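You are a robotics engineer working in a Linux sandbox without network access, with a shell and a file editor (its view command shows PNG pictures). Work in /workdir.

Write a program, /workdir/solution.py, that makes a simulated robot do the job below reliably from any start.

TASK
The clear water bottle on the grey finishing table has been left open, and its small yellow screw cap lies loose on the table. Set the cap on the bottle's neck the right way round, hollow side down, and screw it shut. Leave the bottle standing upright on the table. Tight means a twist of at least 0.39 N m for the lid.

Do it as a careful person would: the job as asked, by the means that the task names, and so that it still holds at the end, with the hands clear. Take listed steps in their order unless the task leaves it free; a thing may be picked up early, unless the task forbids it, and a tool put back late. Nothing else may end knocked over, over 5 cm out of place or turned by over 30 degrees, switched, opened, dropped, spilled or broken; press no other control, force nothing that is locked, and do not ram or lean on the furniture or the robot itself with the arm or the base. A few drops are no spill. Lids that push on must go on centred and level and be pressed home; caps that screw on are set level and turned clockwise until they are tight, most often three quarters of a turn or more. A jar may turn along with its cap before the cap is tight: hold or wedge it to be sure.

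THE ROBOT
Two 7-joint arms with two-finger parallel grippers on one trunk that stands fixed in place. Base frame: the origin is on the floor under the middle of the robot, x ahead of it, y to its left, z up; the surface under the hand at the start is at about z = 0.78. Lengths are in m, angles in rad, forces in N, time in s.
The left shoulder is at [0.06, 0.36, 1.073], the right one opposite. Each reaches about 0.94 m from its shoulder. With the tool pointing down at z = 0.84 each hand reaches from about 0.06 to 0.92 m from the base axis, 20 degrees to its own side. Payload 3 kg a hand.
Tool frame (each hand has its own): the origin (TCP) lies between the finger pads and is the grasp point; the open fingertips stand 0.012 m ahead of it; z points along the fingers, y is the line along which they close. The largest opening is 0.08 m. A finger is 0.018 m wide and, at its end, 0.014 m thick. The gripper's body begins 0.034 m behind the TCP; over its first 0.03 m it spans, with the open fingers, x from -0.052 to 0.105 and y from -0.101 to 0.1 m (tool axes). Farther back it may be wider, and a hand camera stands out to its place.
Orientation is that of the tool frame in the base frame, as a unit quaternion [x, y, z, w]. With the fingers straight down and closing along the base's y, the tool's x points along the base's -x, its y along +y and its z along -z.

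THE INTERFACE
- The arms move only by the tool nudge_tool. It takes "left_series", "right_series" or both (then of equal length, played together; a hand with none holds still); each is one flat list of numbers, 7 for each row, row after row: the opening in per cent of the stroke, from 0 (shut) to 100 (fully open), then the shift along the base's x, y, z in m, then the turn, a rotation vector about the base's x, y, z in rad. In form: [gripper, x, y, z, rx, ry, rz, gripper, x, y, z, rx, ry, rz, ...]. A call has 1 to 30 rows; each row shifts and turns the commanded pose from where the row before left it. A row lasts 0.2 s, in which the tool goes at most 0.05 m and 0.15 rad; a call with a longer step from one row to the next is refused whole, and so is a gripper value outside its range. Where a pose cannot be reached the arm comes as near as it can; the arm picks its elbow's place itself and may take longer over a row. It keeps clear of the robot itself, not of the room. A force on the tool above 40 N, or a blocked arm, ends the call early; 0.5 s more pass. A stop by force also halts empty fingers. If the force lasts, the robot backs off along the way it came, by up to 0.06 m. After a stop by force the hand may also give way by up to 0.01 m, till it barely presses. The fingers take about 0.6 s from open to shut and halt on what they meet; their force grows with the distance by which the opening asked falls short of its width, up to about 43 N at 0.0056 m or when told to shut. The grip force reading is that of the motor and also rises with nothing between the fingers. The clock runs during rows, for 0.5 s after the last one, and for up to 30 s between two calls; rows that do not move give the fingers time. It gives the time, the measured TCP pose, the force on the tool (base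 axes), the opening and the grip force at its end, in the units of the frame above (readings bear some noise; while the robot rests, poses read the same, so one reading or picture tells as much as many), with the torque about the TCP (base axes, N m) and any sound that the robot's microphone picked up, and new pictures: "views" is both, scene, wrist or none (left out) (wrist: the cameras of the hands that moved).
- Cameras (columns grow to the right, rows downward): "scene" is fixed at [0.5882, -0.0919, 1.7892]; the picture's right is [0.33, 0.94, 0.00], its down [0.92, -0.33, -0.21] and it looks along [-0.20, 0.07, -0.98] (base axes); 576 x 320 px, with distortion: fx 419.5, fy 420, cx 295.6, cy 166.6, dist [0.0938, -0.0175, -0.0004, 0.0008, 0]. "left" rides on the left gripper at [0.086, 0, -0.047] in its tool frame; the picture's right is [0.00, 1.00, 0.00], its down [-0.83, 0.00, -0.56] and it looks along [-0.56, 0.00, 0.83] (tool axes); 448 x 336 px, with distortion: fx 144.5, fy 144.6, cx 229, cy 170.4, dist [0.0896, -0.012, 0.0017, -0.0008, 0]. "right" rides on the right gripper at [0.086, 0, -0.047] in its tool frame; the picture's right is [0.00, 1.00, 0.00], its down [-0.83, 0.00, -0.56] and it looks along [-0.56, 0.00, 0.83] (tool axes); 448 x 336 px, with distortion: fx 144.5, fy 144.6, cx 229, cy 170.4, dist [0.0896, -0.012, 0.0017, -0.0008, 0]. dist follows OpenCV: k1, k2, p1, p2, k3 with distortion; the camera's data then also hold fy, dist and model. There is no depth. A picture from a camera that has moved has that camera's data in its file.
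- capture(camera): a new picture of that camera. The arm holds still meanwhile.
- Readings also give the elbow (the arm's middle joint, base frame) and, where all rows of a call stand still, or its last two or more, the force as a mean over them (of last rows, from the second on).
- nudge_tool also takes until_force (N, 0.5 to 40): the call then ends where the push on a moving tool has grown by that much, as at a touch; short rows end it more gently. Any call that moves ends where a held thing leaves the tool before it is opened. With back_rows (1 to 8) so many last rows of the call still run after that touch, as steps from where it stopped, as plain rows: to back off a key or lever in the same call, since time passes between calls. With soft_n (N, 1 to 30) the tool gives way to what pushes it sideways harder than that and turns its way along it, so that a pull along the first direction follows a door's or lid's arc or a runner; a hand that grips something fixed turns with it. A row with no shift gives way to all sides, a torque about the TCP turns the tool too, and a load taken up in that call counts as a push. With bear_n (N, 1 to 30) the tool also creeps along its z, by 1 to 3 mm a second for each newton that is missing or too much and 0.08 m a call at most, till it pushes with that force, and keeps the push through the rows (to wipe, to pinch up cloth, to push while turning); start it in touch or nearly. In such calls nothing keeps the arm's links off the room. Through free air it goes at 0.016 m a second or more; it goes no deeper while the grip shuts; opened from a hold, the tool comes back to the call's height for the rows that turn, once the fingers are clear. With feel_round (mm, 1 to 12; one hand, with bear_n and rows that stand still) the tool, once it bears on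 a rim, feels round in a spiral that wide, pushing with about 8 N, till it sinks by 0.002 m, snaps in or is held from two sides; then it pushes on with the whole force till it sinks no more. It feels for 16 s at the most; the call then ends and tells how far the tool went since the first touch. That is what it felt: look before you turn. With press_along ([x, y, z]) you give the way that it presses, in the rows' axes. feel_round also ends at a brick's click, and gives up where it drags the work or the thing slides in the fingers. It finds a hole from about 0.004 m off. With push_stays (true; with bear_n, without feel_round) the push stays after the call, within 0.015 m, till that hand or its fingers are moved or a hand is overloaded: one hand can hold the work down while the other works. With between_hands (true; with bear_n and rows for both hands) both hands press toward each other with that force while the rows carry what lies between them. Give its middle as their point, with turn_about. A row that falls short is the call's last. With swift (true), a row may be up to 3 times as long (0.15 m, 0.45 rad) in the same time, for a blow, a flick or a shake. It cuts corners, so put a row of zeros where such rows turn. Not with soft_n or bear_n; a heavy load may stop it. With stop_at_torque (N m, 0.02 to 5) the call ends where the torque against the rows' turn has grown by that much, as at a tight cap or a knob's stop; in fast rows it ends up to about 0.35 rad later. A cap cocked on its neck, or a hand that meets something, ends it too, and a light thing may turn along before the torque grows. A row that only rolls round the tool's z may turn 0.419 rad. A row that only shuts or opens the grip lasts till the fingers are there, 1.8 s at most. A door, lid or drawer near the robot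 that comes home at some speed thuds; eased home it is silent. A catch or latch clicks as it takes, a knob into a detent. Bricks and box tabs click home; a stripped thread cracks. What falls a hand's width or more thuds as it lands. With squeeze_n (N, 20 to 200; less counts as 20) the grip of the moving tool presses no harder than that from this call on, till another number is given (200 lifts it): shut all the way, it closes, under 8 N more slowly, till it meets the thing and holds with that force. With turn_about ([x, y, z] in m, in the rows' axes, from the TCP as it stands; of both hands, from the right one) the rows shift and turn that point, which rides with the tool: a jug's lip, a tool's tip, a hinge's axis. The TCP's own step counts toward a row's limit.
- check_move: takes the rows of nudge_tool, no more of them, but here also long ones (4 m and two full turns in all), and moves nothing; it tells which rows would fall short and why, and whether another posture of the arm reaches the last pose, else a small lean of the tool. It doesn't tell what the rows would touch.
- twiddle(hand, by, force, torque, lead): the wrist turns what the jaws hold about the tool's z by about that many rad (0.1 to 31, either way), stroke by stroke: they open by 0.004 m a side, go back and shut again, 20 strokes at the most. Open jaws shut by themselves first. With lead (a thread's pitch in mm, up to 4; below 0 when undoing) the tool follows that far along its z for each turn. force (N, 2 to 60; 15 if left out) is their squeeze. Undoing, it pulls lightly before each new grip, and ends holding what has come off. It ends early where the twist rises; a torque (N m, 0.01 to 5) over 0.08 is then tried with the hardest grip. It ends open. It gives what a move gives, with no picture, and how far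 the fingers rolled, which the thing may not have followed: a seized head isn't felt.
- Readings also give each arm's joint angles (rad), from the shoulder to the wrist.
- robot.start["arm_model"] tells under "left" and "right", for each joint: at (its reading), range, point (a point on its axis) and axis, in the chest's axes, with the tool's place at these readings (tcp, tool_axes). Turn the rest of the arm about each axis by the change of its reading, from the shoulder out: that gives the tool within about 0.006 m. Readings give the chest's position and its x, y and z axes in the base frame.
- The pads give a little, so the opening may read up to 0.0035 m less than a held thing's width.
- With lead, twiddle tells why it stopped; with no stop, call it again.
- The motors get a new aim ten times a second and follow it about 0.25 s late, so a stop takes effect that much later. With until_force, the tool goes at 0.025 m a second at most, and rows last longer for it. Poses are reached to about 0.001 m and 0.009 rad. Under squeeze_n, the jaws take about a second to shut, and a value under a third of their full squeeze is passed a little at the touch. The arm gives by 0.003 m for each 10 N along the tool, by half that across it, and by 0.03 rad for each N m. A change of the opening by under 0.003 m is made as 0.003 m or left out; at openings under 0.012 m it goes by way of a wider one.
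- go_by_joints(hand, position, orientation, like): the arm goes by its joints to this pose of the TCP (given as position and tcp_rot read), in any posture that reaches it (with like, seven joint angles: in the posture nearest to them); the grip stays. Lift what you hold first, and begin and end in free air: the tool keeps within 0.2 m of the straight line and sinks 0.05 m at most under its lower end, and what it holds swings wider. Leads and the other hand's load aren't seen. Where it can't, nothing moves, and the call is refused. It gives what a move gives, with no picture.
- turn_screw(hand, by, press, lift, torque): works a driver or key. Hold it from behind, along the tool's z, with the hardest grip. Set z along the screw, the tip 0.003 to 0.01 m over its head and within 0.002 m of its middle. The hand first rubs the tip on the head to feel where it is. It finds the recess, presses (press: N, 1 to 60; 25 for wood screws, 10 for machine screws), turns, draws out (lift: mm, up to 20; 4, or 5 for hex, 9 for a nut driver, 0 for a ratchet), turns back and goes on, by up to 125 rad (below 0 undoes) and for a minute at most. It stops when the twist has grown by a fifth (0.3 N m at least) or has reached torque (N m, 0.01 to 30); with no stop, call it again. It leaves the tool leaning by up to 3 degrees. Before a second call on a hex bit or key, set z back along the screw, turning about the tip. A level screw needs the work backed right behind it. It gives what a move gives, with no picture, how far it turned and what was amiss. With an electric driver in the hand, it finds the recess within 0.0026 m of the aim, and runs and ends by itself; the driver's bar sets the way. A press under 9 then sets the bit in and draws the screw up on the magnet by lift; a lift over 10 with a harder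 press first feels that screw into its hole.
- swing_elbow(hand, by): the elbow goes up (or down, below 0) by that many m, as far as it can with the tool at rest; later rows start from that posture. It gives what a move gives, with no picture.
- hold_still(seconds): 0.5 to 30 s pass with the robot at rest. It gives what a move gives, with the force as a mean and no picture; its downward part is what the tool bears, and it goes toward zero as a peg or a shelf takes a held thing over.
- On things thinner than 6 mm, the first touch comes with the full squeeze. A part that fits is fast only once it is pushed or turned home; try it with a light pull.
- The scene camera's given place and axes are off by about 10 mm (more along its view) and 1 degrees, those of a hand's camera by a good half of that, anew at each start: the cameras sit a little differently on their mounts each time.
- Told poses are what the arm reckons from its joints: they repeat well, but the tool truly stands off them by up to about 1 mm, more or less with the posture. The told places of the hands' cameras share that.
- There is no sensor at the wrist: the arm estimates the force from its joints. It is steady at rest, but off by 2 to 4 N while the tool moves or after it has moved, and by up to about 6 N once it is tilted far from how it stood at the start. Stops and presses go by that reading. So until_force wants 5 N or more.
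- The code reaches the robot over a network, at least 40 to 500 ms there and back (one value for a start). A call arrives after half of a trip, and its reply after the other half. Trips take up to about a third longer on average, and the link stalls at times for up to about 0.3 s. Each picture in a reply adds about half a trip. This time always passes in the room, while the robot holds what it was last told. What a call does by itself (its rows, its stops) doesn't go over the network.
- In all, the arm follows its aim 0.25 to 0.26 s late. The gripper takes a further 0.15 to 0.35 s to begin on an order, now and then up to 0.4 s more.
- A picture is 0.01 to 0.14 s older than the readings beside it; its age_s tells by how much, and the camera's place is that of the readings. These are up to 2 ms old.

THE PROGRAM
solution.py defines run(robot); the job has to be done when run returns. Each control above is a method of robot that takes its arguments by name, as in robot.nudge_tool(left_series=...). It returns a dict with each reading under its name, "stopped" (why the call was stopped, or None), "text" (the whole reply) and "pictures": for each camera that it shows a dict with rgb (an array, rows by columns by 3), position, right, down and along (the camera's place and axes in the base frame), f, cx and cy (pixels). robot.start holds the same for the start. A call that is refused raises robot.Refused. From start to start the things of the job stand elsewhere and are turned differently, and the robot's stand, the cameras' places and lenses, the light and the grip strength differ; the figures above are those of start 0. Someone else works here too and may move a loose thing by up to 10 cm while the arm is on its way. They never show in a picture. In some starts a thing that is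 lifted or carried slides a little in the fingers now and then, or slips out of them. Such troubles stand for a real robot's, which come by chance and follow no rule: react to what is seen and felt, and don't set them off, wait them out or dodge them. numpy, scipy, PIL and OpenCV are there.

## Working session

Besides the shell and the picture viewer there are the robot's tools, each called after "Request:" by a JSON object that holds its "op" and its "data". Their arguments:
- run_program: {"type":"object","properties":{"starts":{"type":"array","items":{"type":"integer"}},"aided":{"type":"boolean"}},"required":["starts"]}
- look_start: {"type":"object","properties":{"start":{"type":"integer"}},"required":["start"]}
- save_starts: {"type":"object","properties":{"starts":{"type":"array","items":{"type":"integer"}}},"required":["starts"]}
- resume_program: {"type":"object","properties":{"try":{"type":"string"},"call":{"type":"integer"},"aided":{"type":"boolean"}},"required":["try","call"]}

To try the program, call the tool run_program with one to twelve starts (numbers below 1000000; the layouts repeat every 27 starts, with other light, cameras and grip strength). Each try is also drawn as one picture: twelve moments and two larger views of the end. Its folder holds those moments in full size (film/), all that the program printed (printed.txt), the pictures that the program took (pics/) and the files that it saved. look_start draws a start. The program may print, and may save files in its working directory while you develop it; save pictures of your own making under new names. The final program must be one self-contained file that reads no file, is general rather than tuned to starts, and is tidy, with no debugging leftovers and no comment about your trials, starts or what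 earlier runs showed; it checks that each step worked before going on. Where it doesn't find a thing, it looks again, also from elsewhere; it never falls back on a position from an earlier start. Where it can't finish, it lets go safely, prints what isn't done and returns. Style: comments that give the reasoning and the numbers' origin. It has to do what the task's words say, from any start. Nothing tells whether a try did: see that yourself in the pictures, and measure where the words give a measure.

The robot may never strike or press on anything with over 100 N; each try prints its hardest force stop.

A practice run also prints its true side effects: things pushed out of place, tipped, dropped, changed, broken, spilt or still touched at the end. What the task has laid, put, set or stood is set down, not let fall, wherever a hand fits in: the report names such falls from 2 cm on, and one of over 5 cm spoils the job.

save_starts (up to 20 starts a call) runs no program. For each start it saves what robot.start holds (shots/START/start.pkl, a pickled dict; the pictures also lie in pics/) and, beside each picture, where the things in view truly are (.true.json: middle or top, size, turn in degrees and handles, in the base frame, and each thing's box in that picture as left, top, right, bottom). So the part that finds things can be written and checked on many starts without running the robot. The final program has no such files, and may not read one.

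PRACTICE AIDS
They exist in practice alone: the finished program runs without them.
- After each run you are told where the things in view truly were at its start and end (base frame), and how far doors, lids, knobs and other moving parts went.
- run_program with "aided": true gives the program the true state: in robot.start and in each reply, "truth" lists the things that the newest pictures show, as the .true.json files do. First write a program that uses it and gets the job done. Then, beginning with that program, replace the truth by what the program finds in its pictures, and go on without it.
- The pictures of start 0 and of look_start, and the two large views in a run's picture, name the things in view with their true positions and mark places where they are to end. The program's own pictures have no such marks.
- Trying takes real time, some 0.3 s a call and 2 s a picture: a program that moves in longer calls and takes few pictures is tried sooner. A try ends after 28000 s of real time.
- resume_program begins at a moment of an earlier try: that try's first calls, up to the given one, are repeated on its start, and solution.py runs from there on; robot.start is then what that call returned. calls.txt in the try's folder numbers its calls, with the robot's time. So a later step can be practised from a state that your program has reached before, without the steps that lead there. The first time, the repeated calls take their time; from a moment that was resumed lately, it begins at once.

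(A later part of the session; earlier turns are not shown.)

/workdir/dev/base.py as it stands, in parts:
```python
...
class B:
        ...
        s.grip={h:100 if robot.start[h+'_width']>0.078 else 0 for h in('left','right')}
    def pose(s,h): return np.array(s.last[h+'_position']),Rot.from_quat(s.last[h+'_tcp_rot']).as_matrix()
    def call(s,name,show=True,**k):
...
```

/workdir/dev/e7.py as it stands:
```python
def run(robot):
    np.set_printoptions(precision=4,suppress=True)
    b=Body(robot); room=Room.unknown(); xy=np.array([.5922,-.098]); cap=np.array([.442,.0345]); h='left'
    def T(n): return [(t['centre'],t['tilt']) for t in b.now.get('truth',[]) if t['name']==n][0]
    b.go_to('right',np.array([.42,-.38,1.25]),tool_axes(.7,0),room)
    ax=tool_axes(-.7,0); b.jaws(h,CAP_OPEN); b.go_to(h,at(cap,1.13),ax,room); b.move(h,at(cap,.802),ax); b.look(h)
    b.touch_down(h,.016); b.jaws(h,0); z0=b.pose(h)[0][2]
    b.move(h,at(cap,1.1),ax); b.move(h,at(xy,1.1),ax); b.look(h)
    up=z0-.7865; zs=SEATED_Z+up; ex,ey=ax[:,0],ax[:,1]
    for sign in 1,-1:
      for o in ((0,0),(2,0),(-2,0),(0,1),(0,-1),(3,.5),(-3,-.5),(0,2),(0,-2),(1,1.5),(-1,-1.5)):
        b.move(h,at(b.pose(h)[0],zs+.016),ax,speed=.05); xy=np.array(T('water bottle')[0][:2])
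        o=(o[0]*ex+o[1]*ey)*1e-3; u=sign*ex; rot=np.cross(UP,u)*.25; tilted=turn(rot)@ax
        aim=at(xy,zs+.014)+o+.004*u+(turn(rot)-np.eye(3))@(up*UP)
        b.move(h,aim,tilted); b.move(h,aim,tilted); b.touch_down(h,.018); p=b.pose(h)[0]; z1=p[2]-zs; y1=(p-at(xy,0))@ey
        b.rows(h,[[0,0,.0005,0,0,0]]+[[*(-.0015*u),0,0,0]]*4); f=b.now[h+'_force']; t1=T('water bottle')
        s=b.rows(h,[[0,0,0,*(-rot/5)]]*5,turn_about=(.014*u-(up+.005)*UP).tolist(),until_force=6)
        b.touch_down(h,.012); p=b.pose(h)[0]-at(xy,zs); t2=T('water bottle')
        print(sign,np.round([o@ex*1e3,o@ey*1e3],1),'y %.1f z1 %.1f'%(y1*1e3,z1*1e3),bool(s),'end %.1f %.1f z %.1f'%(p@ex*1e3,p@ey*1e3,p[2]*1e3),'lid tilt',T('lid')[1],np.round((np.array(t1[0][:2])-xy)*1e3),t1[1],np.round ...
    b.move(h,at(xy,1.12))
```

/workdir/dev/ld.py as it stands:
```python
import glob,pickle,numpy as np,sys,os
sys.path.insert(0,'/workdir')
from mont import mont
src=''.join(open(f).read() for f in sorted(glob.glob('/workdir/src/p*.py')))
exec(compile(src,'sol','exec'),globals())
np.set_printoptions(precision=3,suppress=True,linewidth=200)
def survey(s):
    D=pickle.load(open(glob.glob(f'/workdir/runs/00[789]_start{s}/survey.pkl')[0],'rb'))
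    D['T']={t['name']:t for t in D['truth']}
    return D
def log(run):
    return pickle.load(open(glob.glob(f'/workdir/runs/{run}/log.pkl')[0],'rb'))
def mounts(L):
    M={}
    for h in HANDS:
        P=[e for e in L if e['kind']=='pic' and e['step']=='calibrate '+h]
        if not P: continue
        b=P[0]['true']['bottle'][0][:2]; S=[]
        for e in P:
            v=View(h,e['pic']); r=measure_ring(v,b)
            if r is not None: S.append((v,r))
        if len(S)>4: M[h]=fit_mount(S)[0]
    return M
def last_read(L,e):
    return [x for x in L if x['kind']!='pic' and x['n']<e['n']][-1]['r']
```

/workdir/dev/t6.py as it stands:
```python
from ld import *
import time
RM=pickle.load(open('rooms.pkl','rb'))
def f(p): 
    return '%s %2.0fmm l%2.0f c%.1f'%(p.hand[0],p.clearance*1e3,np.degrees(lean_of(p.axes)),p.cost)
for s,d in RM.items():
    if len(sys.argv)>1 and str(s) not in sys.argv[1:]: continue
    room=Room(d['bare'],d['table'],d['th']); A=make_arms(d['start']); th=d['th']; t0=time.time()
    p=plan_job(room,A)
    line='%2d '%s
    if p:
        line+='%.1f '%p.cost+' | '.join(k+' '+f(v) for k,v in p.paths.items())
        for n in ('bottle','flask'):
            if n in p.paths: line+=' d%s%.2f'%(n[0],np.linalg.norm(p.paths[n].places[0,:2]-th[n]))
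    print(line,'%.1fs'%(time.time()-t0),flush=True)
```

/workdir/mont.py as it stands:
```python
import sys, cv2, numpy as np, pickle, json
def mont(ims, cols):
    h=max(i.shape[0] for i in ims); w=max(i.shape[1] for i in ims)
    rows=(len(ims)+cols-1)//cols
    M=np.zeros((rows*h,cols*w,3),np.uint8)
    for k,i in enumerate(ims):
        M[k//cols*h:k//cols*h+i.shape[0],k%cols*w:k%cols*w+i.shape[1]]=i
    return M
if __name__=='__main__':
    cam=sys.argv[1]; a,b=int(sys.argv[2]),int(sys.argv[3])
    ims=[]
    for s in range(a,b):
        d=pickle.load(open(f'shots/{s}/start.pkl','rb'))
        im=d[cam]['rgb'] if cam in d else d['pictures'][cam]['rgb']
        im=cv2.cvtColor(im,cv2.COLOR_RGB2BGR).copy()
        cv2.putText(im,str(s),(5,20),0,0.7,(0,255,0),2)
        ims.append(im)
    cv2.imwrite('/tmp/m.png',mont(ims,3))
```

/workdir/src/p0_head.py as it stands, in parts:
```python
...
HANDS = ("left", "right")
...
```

```bash
cd /workdir/dev && cat > tb.py <<'E'
from ld import *
run=sys.argv[1]; a=int(sys.argv[2]); b=int(sys.argv[3])
D=log(run); last=None
for e in D['log']:
    if e['kind']=='pic' or not a<=e['n']<=b: continue
    r=e['r']; T={t['name']:t for t in r.get('truth',[]) or []}
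    A=e['args']; h=A.get('hand') or ('left' if 'left_series' in A else 'right')
    t=T.get('water bottle')
    s=np.round(np.reshape(A[h+'_series'],(-1,7)).sum(0)[1:],3) if h+'_series' in A else ''
    print(e['n'],e['kind'][:5],h[0],s,'w %.4f'%r[h+'_width'],t and (np.round(t['centre'],4).tolist(),t['yaw'],t['tilt']),(r['stopped'] or '')[:30])
E
python tb.py 018_start99 110 126;  python tb.py 018_start99 172 192
```

```text
110 go_by l  w 0.0557 ([0.763, 0.017, 0.909], 179.0, 0) 
111 go_by l  w 0.0557 ([0.763, 0.017, 0.909], 179.0, 0) 
112 go_by l  w 0.0557 ([0.763, 0.017, 0.909], 179.0, 0) 
113 nudge l [ 0.     0.    -0.06  -0.003 -0.001 -0.003] w 0.0557 ([0.763, 0.017, 0.909], 179.0, 0) 
115 nudge r [-0.001  0.001  0.001 -0.     0.    -0.   ] w 0.0800 ([0.763, 0.017, 0.909], 179.0, 0) 
116 nudge r [ 0.065  0.009 -0.    -0.     0.     0.003] w 0.0800 ([0.763, 0.017, 0.909], 179.0, 0) 
117 nudge r [0. 0. 0. 0. 0. 0.] w 0.0708 ([0.762, 0.019, 0.909], 179.0, 1) 
119 nudge l [ 0.014  0.004 -0.043 -0.002  0.001  0.003] w 0.0557 ([0.762, 0.019, 0.909], 179.0, 1) 
120 nudge l [ 0.     0.    -0.02   0.007  0.001  0.005] w 0.0557 ([0.762, 0.019, 0.909], 179.0, 1) 
121 nudge l [ 0.    -0.     0.    -0.001  0.001  0.597] w 0.0557 ([0.762, 0.019, 0.909], 179.0, 1) 
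122 nudge l [0. 0. 0. 0. 0. 0.] w 0.0307 ([0.762, 0.019, 0.909], 179.0, 1) 
123 nudge l [ 0.     0.    -0.001  0.     0.    -1.2  ] w 0.0307 ([0.762, 0.019, 0.909], 179.0, 0) stopped in row 15 (left hand):
124 nudge l [0. 0. 0. 0. 0. 0.] w 0.0557 ([0.762, 0.019, 0.909], 179.0, 0) 
125 nudge l [-0.     0.     0.     0.008  0.001  1.201] w 0.0557 ([0.762, 0.019, 0.909], 179.0, 0) 
126 nudge l [0. 0. 0. 0. 0. 0.] w 0.0307 ([0.762, 0.019, 0.909], 179.0, 0) 
172 nudge l [ 0.    0.    0.    0.    0.   -0.05] w 0.0304 ([0.762, 0.02, 0.909], 174.0, 0) 
173 nudge l [ 0.    0.    0.    0.    0.   -0.05] w 0.0304 ([0.762, 0.02, 0.909], 174.0, 1) 
174 nudge l [0. 0. 0. 0. 0. 0.] w 0.0554 ([0.763, 0.02, 0.909], 175.0, 1) 
175 nudge l [-0.    -0.     0.023 -0.008  0.002 -0.107] w 0.0554 ([0.763, 0.02, 0.909], 175.0, 1) 
176 nudge l [-0.014 -0.005  0.042  0.007  0.     0.005] w 0.0554 ([0.763, 0.02, 0.909], 175.0, 1) 
177 nudge r [0. 0. 0. 0. 0. 0.] w 0.0800 ([0.76, 0.016, 0.909], 180.0, 0) 
179 nudge l [-0.001  0.001  0.06   0.006  0.002 -0.001] w 0.0554 ([0.76, 0.016, 0.909], -180.0, 0) 
180 go_by l  w 0.0554 ([0.76, 0.016, 0.909], 180.0, 0) 
181 go_by l  w 0.0554 ([0.76, 0.017, 0.909], 180.0, 0) 
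182 go_by l  w 0.0554 ([0.759, 0.016, 0.909], 180.0, 0) 
183 go_by l  w 0.0554 ([0.759, 0.017, 0.909], 180.0, 0) 
184 nudge r [-0.065 -0.01   0.     0.    -0.004  0.011] w 0.0800 ([0.752, 0.012, 0.909], 162.0, 0) 
185 nudge r [-0.035 -0.005  0.21   0.    -0.006  0.   ] w 0.0800 ([0.752, 0.012, 0.909], 162.0, 0) 
186 go_by r  w 0.0800 ([0.752, 0.012, 0.909], 162.0, 0) 
187 go_by r  w 0.0800 ([0.752, 0.012, 0.909], 162.0, 0) 
188 go_by r  w 0.0800 ([0.752, 0.012, 0.909], 162.0, 0) 
189 go_by r  w 0.0800 ([0.752, 0.012, 0.909], 162.0, 0) 
190 go_by r  w 0.0800 ([0.752, 0.012, 0.909], 162.0, 0) 
191 go_by r  w 0.0800 ([0.752, 0.012, 0.909], 162.0, 0) 
```

```bash
cd /workdir/dev && cat > t19.py <<'E'
from ld import *
import re
for d in sorted(glob.glob('/workdir/runs/01[6-9]_start*/printed.txt')+glob.glob('/workdir/runs/0[2-9]*_start*/printed.txt')):
    run=d.split('/')[-2]; txt=open(d).read()
    if len(sys.argv)>1 and not run.startswith(sys.argv[1]): continue
    if '] screw' not in txt: continue
    num=lambda s:np.array([float(x) for x in s.split()])
    errs={h:num(m) for h,m in re.findall(r'calibrate (\w+).*\n(?:.*\n)*?   mount.*px \[(.*?)\]',txt)}
    part=txt[txt.rindex('] screw'):]
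    holder=part.split()[2]; capper=HANDS[holder=='left']
    M=[(int(n),num(m)) for n,m in re.findall(r'measure_cap #(\d+) \[(.*?)\]',part)][:3]
    if len(M)<3: continue
    L=log(run)['log']; R={e['n']:e['r'] for e in L if e['kind']!='pic'}
    r=R[M[1][0]-1]; ax=Rotation.from_quat(r[holder+'_tcp_rot']).as_matrix(); y=ax[:2,1]
    def B(n):
        while n not in R or not [t for t in R[n].get('truth',[]) if t['name']=='water bottle']: n-=1
        t=[t for t in R[n]['truth'] if t['name']=='water bottle'][0]; return np.array(t['centre'][:2]),t['yaw']
    if not R[M[1][0]-1].get('truth'): continue
    end=max(e['n'] for e in L if e['step'].startswith('screw'))
    b0,b1,b2,b3,b4=B(M[0][0]),B(M[1][0]-2),B(M[1][0]),B(M[2][0]),B(end)
    dy=lambda b:int((b[1]-b0[1]+180)%360-180)
    print(run,holder[0],'z%.3f'%r[holder+'_position'][2],'held-free %.1f'%(1e3*(M[1][1]-M[0][1])@y),'rel-held %.1f'%(1e3*(M[2][1]-M[1][1])@y),'calib diff %.1f'%((errs[capper]-errs[holder])@y) if len(errs)==2 else '', 'body shift %.1f'%(1e3*(b2[0]-b0[0])@y),'yaw',dy(b1),dy(b2),dy(b3),dy(b4),'end %.1f'%(1e3*np.linalg.norm(b4[0]-b0[0])))
E
python t19.py
```

```text
016_start81 r z0.941 held-free 0.5 rel-held 1.0 calib diff 0.4 body shift 0.0 yaw 0 0 -1 -1 end 1.0
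016_start84 l z0.940 held-free -0.7 rel-held -1.5 calib diff -0.5 body shift 0.0 yaw 0 0 -1 -1 end 1.4
016_start86 r z0.940 held-free 0.9 rel-held 2.0 calib diff 0.2 body shift 0.0 yaw 0 0 0 0 end 1.4
017_start88 l z0.941 held-free -1.8 rel-held -1.5 calib diff -0.4 body shift -1.2 yaw 0 0 -1 -1 end 2.2
017_start89 l z0.941 held-free -0.5 rel-held -2.1 calib diff -0.7 body shift -1.4 yaw 0 0 -1 -1 end 1.4
017_start90 l z0.940 held-free -0.5 rel-held -2.7 calib diff 0.4 body shift -0.9 yaw 0 0 -1 -1 end 2.0
017_start91 l z0.941 held-free 1.5 rel-held -5.8 calib diff 0.1 body shift 0.9 yaw 0 0 -2 -2 end 1.0
017_start92 l z0.941 held-free 0.1 rel-held 1.6 calib diff -1.2 body shift 0.0 yaw 0 0 -2 -2 end 1.4
017_start95 l z0.941 held-free -0.2 rel-held -1.2 calib diff 0.1 body shift 0.0 yaw 0 0 -1 -1 end 0.0
017_start96 r z0.941 held-free -1.2 rel-held 1.3 calib diff -1.0 body shift -1.0 yaw 0 1 1 1 end 1.0
017_start97 r z0.940 held-free 0.6 rel-held 1.5 calib diff 0.1 body shift 0.0 yaw 0 0 0 0 end 1.0
017_start98 r z0.940 held-free -0.7 rel-held -0.4 calib diff 0.4 body shift -0.6 yaw 0 0 -1 -1 end 1.0
018_start100 l z0.940 held-free -0.1 rel-held -0.6 calib diff -0.9 body shift -0.8 yaw 0 0 0 0 end 1.4
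018_start101 r z0.941 held-free 0.1 rel-held 0.5 calib diff 0.2 body shift 0.0 yaw 0 0 -1 -1 end 1.4
018_start102 l z0.940 held-free -0.9 rel-held -1.7 calib diff -0.2 body shift -1.0 yaw 0 0 0 0 end 1.0
018_start103 r z0.940 held-free -0.1 rel-held 0.5 calib diff -0.5 body shift 0.0 yaw 0 0 -2 -2 end 0.0
018_start104 r z0.940 held-free 0.0 rel-held -0.3 calib diff -0.1 body shift -0.0 yaw 0 0 -1 -1 end 0.0
018_start105 r z0.941 held-free -1.8 rel-held 0.0 calib diff -0.4 body shift -1.0 yaw 0 0 -2 -2 end 1.4
018_start87 r z0.905 held-free -0.1 rel-held 0.6 calib diff 0.5 body shift 0.0 yaw 0 0 -4 -4 end 0.0
018_start89 l z0.940 held-free -0.1 rel-held -2.2 calib diff -0.7 body shift 0.0 yaw 0 0 -4 -4 end 1.0
018_start93 l z0.940 held-free 0.1 rel-held -1.1 calib diff -0.7 body shift 0.0 yaw 0 0 0 0 end 1.0
018_start94 l z0.939 held-free -0.1 rel-held -0.3 calib diff -0.1 body shift 0.0 yaw 0 0 -5 -5 end 1.0
018_start99 r z0.940 held-free 3.0 rel-held -3.5 calib diff 1.8 body shift 2.1 yaw 0 0 1 -17 end 12.1
```

```bash
cd /workdir/dev && cat ed.py && (python t6.py > /tmp/t6_old.txt; cat /tmp/t6_old.txt | cut -c1-175)
```

```text
import re
class Ed:
    def __init__(s,p): s.p='/workdir/'+p; s.s=open(s.p).read()
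    def rep(s,a,b):
        assert s.s.count(a)==1,(s.s.count(a),a)
        s.s=s.s.replace(a,b); s.save()
    def between(s,a,b,new):
        i=s.s.index(a); j=s.s.index(b,i+1) if b else len(s.s)
        s.s=s.s[:i]+new+s.s[j:]; s.save()
    def save(s): open(s.p,'w').write(s.s)
 0 0.3 pick l 51mm l 0 c0.0 | seat l 114mm l 0 c0.0 | hold r 43mm l-90 c0.2 | screw l 117mm l 0 c0.0 0.4s
 1 1.6 pick l 41mm l25 c0.6 | seat l 49mm l25 c0.0 | hold r 34mm l-90 c0.7 | screw l 47mm l20 c0.3 1.2s
 2 0.8 pick l 46mm l25 c0.5 | seat l 112mm l25 c0.0 | hold l 42mm l-90 c0.3 | screw r 100mm l 0 c0.1 0.4s
 3 1.3 pick l 39mm l25 c1.0 | seat l 113mm l25 c0.0 | hold l 42mm l-90 c0.3 | screw r 111mm l 0 c0.0 1.0s
 4 0.5 pick l 49mm l 0 c0.1 | seat l 114mm l 0 c0.1 | hold r 42mm l-90 c0.3 | screw l 117mm l 0 c0.1 0.3s
 5 0.9 pick r 39mm l25 c0.6 | seat r 69mm l25 c0.0 | hold r 43mm l-90 c0.2 | screw l 61mm l 0 c0.0 1.2s
 6 3.4 pick l 33mm l45 c1.7 | seat l 107mm l45 c0.1 | hold r 32mm l90 c1.1 | screw l 106mm l40 c0.5 27.1s
 7 4.5 flask l 128mm l 0 c0.0 | pick r 33mm l45 c1.7 | seat r 107mm l45 c0.0 | hold l 43mm l-90 c0.3 | screw r 117mm l 0 c0.0 df0.11 34.1s
 8 3.9 flask l 52mm l 0 c0.0 | pick l 38mm l-15 c1.1 | seat l 111mm l-15 c0.0 | hold r 43mm l-90 c0.2 | screw l 117mm l 0 c0.0 df0.10 56.6s
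 9 3.6 pick l 24mm l45 c2.9 | seat l 97mm l45 c0.1 | hold l 37mm l-90 c0.5 | screw r 117mm l 0 c0.1 9.2s
10 1.4 pick l 38mm l35 c1.0 | seat l 110mm l35 c0.0 | hold l 44mm l-90 c0.3 | screw r 117mm l 0 c0.0 0.7s
11 1.8 pick r 50mm l25 c0.4 | seat r 113mm l25 c0.1 | hold l 35mm l-90 c1.1 | screw r 112mm l20 c0.3 0.7s
12 3.4 bottle l 107mm l40 c0.3 | pick l 45mm l35 c0.7 | seat l 110mm l35 c0.1 | hold r 38mm l-90 c0.5 | screw l 102mm l40 c0.5 db0.04 8.7s
13 1.8 pick l 52mm l25 c0.4 | seat l 113mm l25 c0.0 | hold l 43mm l-90 c0.2 | screw r 33mm l40 c1.2 1.6s
14 1.3 pick l 39mm l35 c0.9 | seat l 110mm l35 c0.1 | hold l 48mm l-90 c0.2 | screw r 88mm l 0 c0.1 0.5s
15 1.9 pick r 47mm l 0 c0.1 | seat r 86mm l 0 c0.1 | hold r 30mm l-90 c1.0 | screw l 47mm l60 c0.7 0.8s
16 3.8 flask l 122mm l40 c0.3 | pick l 46mm l25 c0.4 | seat l 112mm l25 c0.0 | hold r 43mm l-90 c0.2 | screw l 117mm l 0 c0.0 df0.28 56.5s
17 4.0 bottle r 47mm l20 c0.1 | pick l 46mm l25 c0.4 | seat l 49mm l25 c0.0 | hold r 37mm l-90 c0.5 | screw l 41mm l20 c0.5 db0.11 25.3s
18 1.0 pick l 40mm l15 c0.4 | seat l 115mm l15 c0.1 | hold r 51mm l-90 c0.2 | screw l 112mm l20 c0.3 0.6s
19 0.3 pick l 50mm l 0 c0.0 | seat l 114mm l 0 c0.1 | hold l 47mm l-90 c0.1 | screw r 117mm l 0 c0.0 0.5s
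20 2.2 bottle l 54mm l 0 c0.1 | pick l 40mm l25 c0.7 | seat l 64mm l25 c0.0 | hold r 46mm l-90 c0.1 | screw l 50mm l 0 c0.1 db0.04 18.2s
21 0.7 pick r 41mm l15 c0.3 | seat r 115mm l15 c0.1 | hold l 48mm l-90 c0.2 | screw r 117mm l 0 c0.1 0.5s
22 1.9 pick l 41mm l35 c1.0 | seat l 86mm l35 c0.1 | hold r 44mm l-90 c0.2 | screw l 60mm l40 c0.5 0.8s
23 1.0 pick r 46mm l 0 c0.1 | seat r 114mm l 0 c0.1 | hold r 43mm l-90 c0.3 | screw l 99mm l40 c0.5 0.5s
24 3.7 flask l 162mm l 0 c0.0 | pick l 34mm l25 c1.0 | seat l 107mm l25 c0.1 | hold l 47mm l-90 c0.2 | screw r 117mm l 0 c0.0 df0.07 44.8s
25 1.1 pick l 47mm l25 c0.6 | seat l 76mm l25 c0.1 | hold r 49mm l-90 c0.1 | screw l 80mm l20 c0.3 0.7s
26 0.5 pick r 46mm l 0 c0.2 | seat r 114mm l 0 c0.1 | hold l 43mm l-90 c0.2 | screw r 117mm l 0 c0.0 0.2s
```

```bash
cd /workdir && grep -h "## \(bottle\|flask\|cap\)" -B1 runs/01[3-8]*/printed.txt | grep -c "##"; for f in runs/01[3-8]*/printed.txt; do awk -v f=$f '/^>/{s=$4} /## (bottle|flask|cap)/{ if (s=="survey"||s=="calibrate"||s=="screw") print f, s, $0}' $f; done | cut -c1-170
```

```text
278
runs/013_start81/printed.txt survey    ## bottle [0.421 0.38  1.117] -> [0.431 0.296 1.104] tilt 1 at call 273 t=389.2
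runs/013_start81/printed.txt survey    ## cap [0.423 0.378 1.243] -> [0.433 0.295 1.23 ] tilt 1 at call 273 t=389.2
runs/013_start81/printed.txt survey    ## bottle [0.431 0.296 1.104] -> [0.42  0.211 1.087] tilt 1 at call 274 t=390.8
runs/013_start81/printed.txt survey    ## cap [0.433 0.295 1.23 ] -> [0.423 0.21  1.213] tilt 1 at call 274 t=390.8
runs/013_start81/printed.txt survey    ## bottle [0.421 0.211 1.087] -> [0.542 0.201 1.098] tilt 3 at call 279 t=397.2
runs/013_start81/printed.txt survey    ## cap [0.422 0.211 1.213] -> [0.544 0.207 1.224] tilt 3 at call 279 t=397.2
runs/013_start81/printed.txt survey    ## bottle [0.542 0.201 1.098] -> [0.662 0.21  1.067] tilt 0 at call 280 t=398.6
runs/013_start81/printed.txt survey    ## cap [0.544 0.207 1.224] -> [0.662 0.211 1.193] tilt 0 at call 280 t=398.6
runs/013_start81/printed.txt survey    ## bottle [0.662 0.211 1.067] -> [0.55  0.313 1.117] tilt 2 at call 285 t=405.9
runs/013_start81/printed.txt survey    ## cap [0.662 0.211 1.193] -> [0.551 0.316 1.243] tilt 2 at call 285 t=405.9
runs/013_start81/printed.txt survey    ## bottle [0.55  0.313 1.117] -> [0.422 0.379 1.117] tilt 0 at call 286 t=408.1
runs/013_start81/printed.txt survey    ## cap [0.551 0.316 1.243] -> [0.422 0.378 1.243] tilt 0 at call 286 t=408.1
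runs/013_start81/printed.txt survey    ## bottle [0.423 0.378 1.117] -> [0.433 0.295 1.102] tilt 1 at call 300 t=434.5
runs/013_start81/printed.txt survey    ## cap [0.421 0.379 1.243] -> [0.432 0.294 1.228] tilt 1 at call 300 t=434.5
runs/013_start81/printed.txt survey    ## bottle [0.433 0.295 1.102] -> [0.423 0.21  1.086] tilt 1 at call 301 t=436.1
runs/013_start81/printed.txt survey    ## cap [0.432 0.294 1.228] -> [0.422 0.21  1.212] tilt 1 at call 301 t=436.1
runs/013_start81/printed.txt survey    ## bottle [0.424 0.21  1.087] -> [0.543 0.201 1.099] tilt 3 at call 306 t=443.0
runs/013_start81/printed.txt survey    ## cap [0.422 0.21  1.213] -> [0.543 0.207 1.224] tilt 3 at call 306 t=443.0
runs/013_start81/printed.txt survey    ## bottle [0.543 0.201 1.099] -> [0.663 0.211 1.067] tilt 1 at call 307 t=444.5
runs/013_start81/printed.txt survey    ## cap [0.543 0.207 1.224] -> [0.662 0.211 1.193] tilt 1 at call 307 t=444.5
runs/013_start81/printed.txt survey    ## bottle [0.663 0.211 1.067] -> [0.552 0.312 1.117] tilt 2 at call 312 t=452.0
runs/013_start81/printed.txt survey    ## cap [0.661 0.211 1.193] -> [0.552 0.316 1.243] tilt 2 at call 312 t=452.0
runs/013_start81/printed.txt survey    ## bottle [0.552 0.312 1.117] -> [0.422 0.379 1.117] tilt 1 at call 313 t=453.6
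runs/013_start81/printed.txt survey    ## cap [0.552 0.316 1.243] -> [0.421 0.379 1.243] tilt 1 at call 313 t=453.6
runs/013_start81/printed.txt survey    ## bottle [0.422 0.377 1.117] -> [0.434 0.294 1.104] tilt 1 at call 327 t=479.0
runs/013_start81/printed.txt survey    ## cap [0.421 0.379 1.243] -> [0.432 0.294 1.23 ] tilt 1 at call 327 t=479.0
runs/013_start81/printed.txt survey    ## bottle [0.434 0.294 1.104] -> [0.423 0.21  1.087] tilt 1 at call 328 t=480.6
runs/013_start81/printed.txt survey    ## cap [0.432 0.294 1.23 ] -> [0.421 0.21  1.213] tilt 1 at call 328 t=480.6
runs/013_start81/printed.txt survey    ## bottle [0.424 0.21  1.087] -> [0.544 0.201 1.098] tilt 3 at call 333 t=486.8
runs/013_start81/printed.txt survey    ## cap [0.422 0.21  1.213] -> [0.544 0.206 1.224] tilt 3 at call 333 t=486.8
runs/013_start81/printed.txt survey    ## bottle [0.544 0.201 1.098] -> [0.664 0.21  1.067] tilt 1 at call 334 t=488.3
runs/013_start81/printed.txt survey    ## cap [0.544 0.206 1.224] -> [0.662 0.209 1.193] tilt 1 at call 334 t=488.3
runs/013_start81/printed.txt survey    ## bottle [0.664 0.21  1.067] -> [0.552 0.312 1.117] tilt 2 at call 339 t=495.3
runs/013_start81/printed.txt survey    ## cap [0.662 0.21  1.193] -> [0.551 0.316 1.243] tilt 2 at call 339 t=495.3
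runs/013_start81/printed.txt survey    ## bottle [0.552 0.312 1.117] -> [0.422 0.378 1.117] tilt 1 at call 340 t=497.0
runs/013_start81/printed.txt survey    ## cap [0.551 0.316 1.243] -> [0.421 0.379 1.243] tilt 1 at call 340 t=497.0
runs/013_start81/printed.txt survey    ## bottle [0.424 0.377 1.117] -> [0.436 0.293 1.103] tilt 2 at call 354 t=522.6
runs/013_start81/printed.txt survey    ## cap [0.421 0.379 1.243] -> [0.432 0.295 1.229] tilt 2 at call 354 t=522.6
runs/013_start81/printed.txt survey    ## bottle [0.436 0.293 1.103] -> [0.425 0.21  1.087] tilt 2 at call 355 t=524.2
runs/013_start81/printed.txt survey    ## cap [0.432 0.295 1.229] -> [0.422 0.21  1.213] tilt 2 at call 355 t=524.2
runs/013_start81/printed.txt survey    ## bottle [0.425 0.21  1.087] -> [0.546 0.2   1.098] tilt 3 at call 360 t=529.8
runs/013_start81/printed.txt survey    ## cap [0.422 0.21  1.213] -> [0.544 0.206 1.224] tilt 3 at call 360 t=529.8
runs/013_start81/printed.txt survey    ## bottle [0.546 0.2   1.098] -> [0.664 0.211 1.068] tilt 2 at call 361 t=532.0
runs/013_start81/printed.txt survey    ## cap [0.544 0.206 1.224] -> [0.661 0.211 1.194] tilt 2 at call 361 t=532.0
runs/013_start81/printed.txt survey    ## bottle [0.664 0.211 1.068] -> [0.552 0.313 1.117] tilt 2 at call 366 t=538.8
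runs/013_start81/printed.txt survey    ## cap [0.661 0.211 1.194] -> [0.549 0.318 1.243] tilt 3 at call 366 t=538.8
runs/013_start81/printed.txt survey    ## bottle [0.552 0.313 1.117] -> [0.424 0.377 1.117] tilt 1 at call 367 t=541.1
runs/013_start81/printed.txt survey    ## cap [0.549 0.318 1.243] -> [0.422 0.379 1.243] tilt 1 at call 367 t=541.1
runs/013_start81/printed.txt survey    ## bottle [0.425 0.376 1.117] -> [0.435 0.294 1.103] tilt 2 at call 381 t=566.8
runs/013_start81/printed.txt survey    ## cap [0.421 0.379 1.243] -> [0.431 0.294 1.229] tilt 2 at call 381 t=566.8
runs/013_start81/printed.txt survey    ## bottle [0.435 0.294 1.103] -> [0.426 0.21  1.087] tilt 2 at call 382 t=568.6
runs/013_start81/printed.txt survey    ## cap [0.431 0.294 1.229] -> [0.422 0.21  1.213] tilt 2 at call 382 t=568.6
runs/013_start81/printed.txt survey    ## bottle [0.426 0.211 1.087] -> [0.546 0.201 1.098] tilt 3 at call 387 t=574.1
runs/013_start81/printed.txt survey    ## cap [0.422 0.21  1.213] -> [0.544 0.207 1.224] tilt 3 at call 387 t=574.1
runs/013_start81/printed.txt survey    ## bottle [0.546 0.201 1.098] -> [0.666 0.21  1.067] tilt 2 at call 388 t=575.6
runs/013_start81/printed.txt survey    ## cap [0.544 0.207 1.224] -> [0.662 0.21  1.193] tilt 2 at call 388 t=575.6
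runs/013_start81/printed.txt survey    ## bottle [0.666 0.211 1.067] -> [0.555 0.312 1.117] tilt 2 at call 393 t=583.1
runs/013_start81/printed.txt survey    ## cap [0.662 0.211 1.193] -> [0.551 0.315 1.243] tilt 2 at call 393 t=583.1
runs/013_start81/printed.txt survey    ## bottle [0.555 0.312 1.117] -> [0.424 0.378 1.117] tilt 2 at call 394 t=584.6
runs/013_start81/printed.txt survey    ## cap [0.551 0.315 1.243] -> [0.421 0.38  1.243] tilt 2 at call 394 t=584.6
runs/013_start81/printed.txt survey    ## bottle [0.424 0.38  1.117] -> [0.434 0.296 1.104] tilt 2 at call 408 t=612.0
runs/013_start81/printed.txt survey    ## cap [0.421 0.38  1.243] -> [0.431 0.295 1.23 ] tilt 2 at call 408 t=612.0
runs/013_start81/printed.txt survey    ## bottle [0.434 0.296 1.104] -> [0.423 0.212 1.087] tilt 1 at call 409 t=613.6
runs/013_start81/printed.txt survey    ## cap [0.431 0.295 1.23 ] -> [0.421 0.21  1.213] tilt 2 at call 409 t=613.6
runs/013_start81/printed.txt survey    ## bottle [0.423 0.212 1.088] -> [0.542 0.203 1.099] tilt 2 at call 414 t=619.9
runs/013_start81/printed.txt survey    ## cap [0.421 0.21  1.214] -> [0.542 0.206 1.225] tilt 2 at call 414 t=619.9
runs/013_start81/printed.txt survey    ## bottle [0.542 0.203 1.099] -> [0.662 0.213 1.067] tilt 1 at call 415 t=621.4
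runs/013_start81/printed.txt survey    ## cap [0.542 0.206 1.225] -> [0.661 0.211 1.193] tilt 1 at call 415 t=621.4
runs/013_start81/printed.txt survey    ## bottle [0.662 0.213 1.068] -> [0.552 0.314 1.116] tilt 1 at call 420 t=629.5
runs/013_start81/printed.txt survey    ## cap [0.66  0.211 1.194] -> [0.551 0.315 1.242] tilt 1 at call 420 t=629.5
runs/013_start81/printed.txt survey    ## bottle [0.552 0.314 1.116] -> [0.423 0.38  1.117] tilt 1 at call 421 t=631.0
runs/013_start81/printed.txt survey    ## cap [0.551 0.315 1.242] -> [0.421 0.379 1.243] tilt 1 at call 421 t=631.0
runs/013_start82/printed.txt survey    ## cap [0.423 0.376 1.241] -> [0.433 0.294 1.227] tilt 21 at call 143 t=230.1
runs/013_start82/printed.txt survey    ## cap [0.433 0.294 1.227] -> [0.424 0.211 1.211] tilt 20 at call 144 t=232.1
runs/013_start82/printed.txt survey    ## cap [0.424 0.211 1.211] -> [0.546 0.207 1.222] tilt 20 at call 149 t=239.3
runs/013_start82/printed.txt survey    ## cap [0.546 0.207 1.222] -> [0.664 0.21  1.191] tilt 20 at call 150 t=241.0
runs/013_start82/printed.txt survey    ## cap [0.664 0.211 1.191] -> [0.553 0.315 1.24 ] tilt 21 at call 155 t=249.6
runs/013_start82/printed.txt survey    ## cap [0.553 0.315 1.24 ] -> [0.422 0.378 1.241] tilt 20 at call 156 t=251.5
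runs/013_start86/printed.txt survey    ## bottle [0.421 0.382 1.117] -> [0.431 0.295 1.103] tilt 1 at call 304 t=462.3
runs/013_start86/printed.txt survey    ## cap [0.423 0.379 1.243] -> [0.433 0.294 1.229] tilt 1 at call 304 t=462.3
runs/013_start86/printed.txt survey    ## bottle [0.431 0.295 1.103] -> [0.421 0.211 1.087] tilt 1 at call 305 t=464.0
runs/013_start86/printed.txt survey    ## cap [0.433 0.294 1.229] -> [0.424 0.21  1.213] tilt 1 at call 305 t=464.0
runs/013_start86/printed.txt survey    ## bottle [0.421 0.211 1.087] -> [0.541 0.201 1.099] tilt 3 at call 310 t=471.8
runs/013_start86/printed.txt survey    ## cap [0.423 0.211 1.213] -> [0.545 0.207 1.225] tilt 3 at call 310 t=471.8
runs/013_start86/printed.txt survey    ## bottle [0.541 0.201 1.099] -> [0.662 0.21  1.066] tilt 0 at call 311 t=473.3
runs/013_start86/printed.txt survey    ## cap [0.545 0.207 1.225] -> [0.663 0.21  1.192] tilt 0 at call 311 t=473.3
runs/013_start86/printed.txt survey    ## bottle [0.661 0.21  1.067] -> [0.553 0.45  1.086] tilt 1 at call 316 t=481.0
runs/013_start86/printed.txt survey    ## cap [0.662 0.21  1.193] -> [0.554 0.449 1.212] tilt 1 at call 316 t=481.0
runs/013_start86/printed.txt survey    ## bottle [0.553 0.45  1.086] -> [0.422 0.378 1.116] tilt 1 at call 320 t=488.6
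runs/013_start86/printed.txt survey    ## cap [0.554 0.449 1.212] -> [0.423 0.377 1.242] tilt 1 at call 320 t=488.6
```

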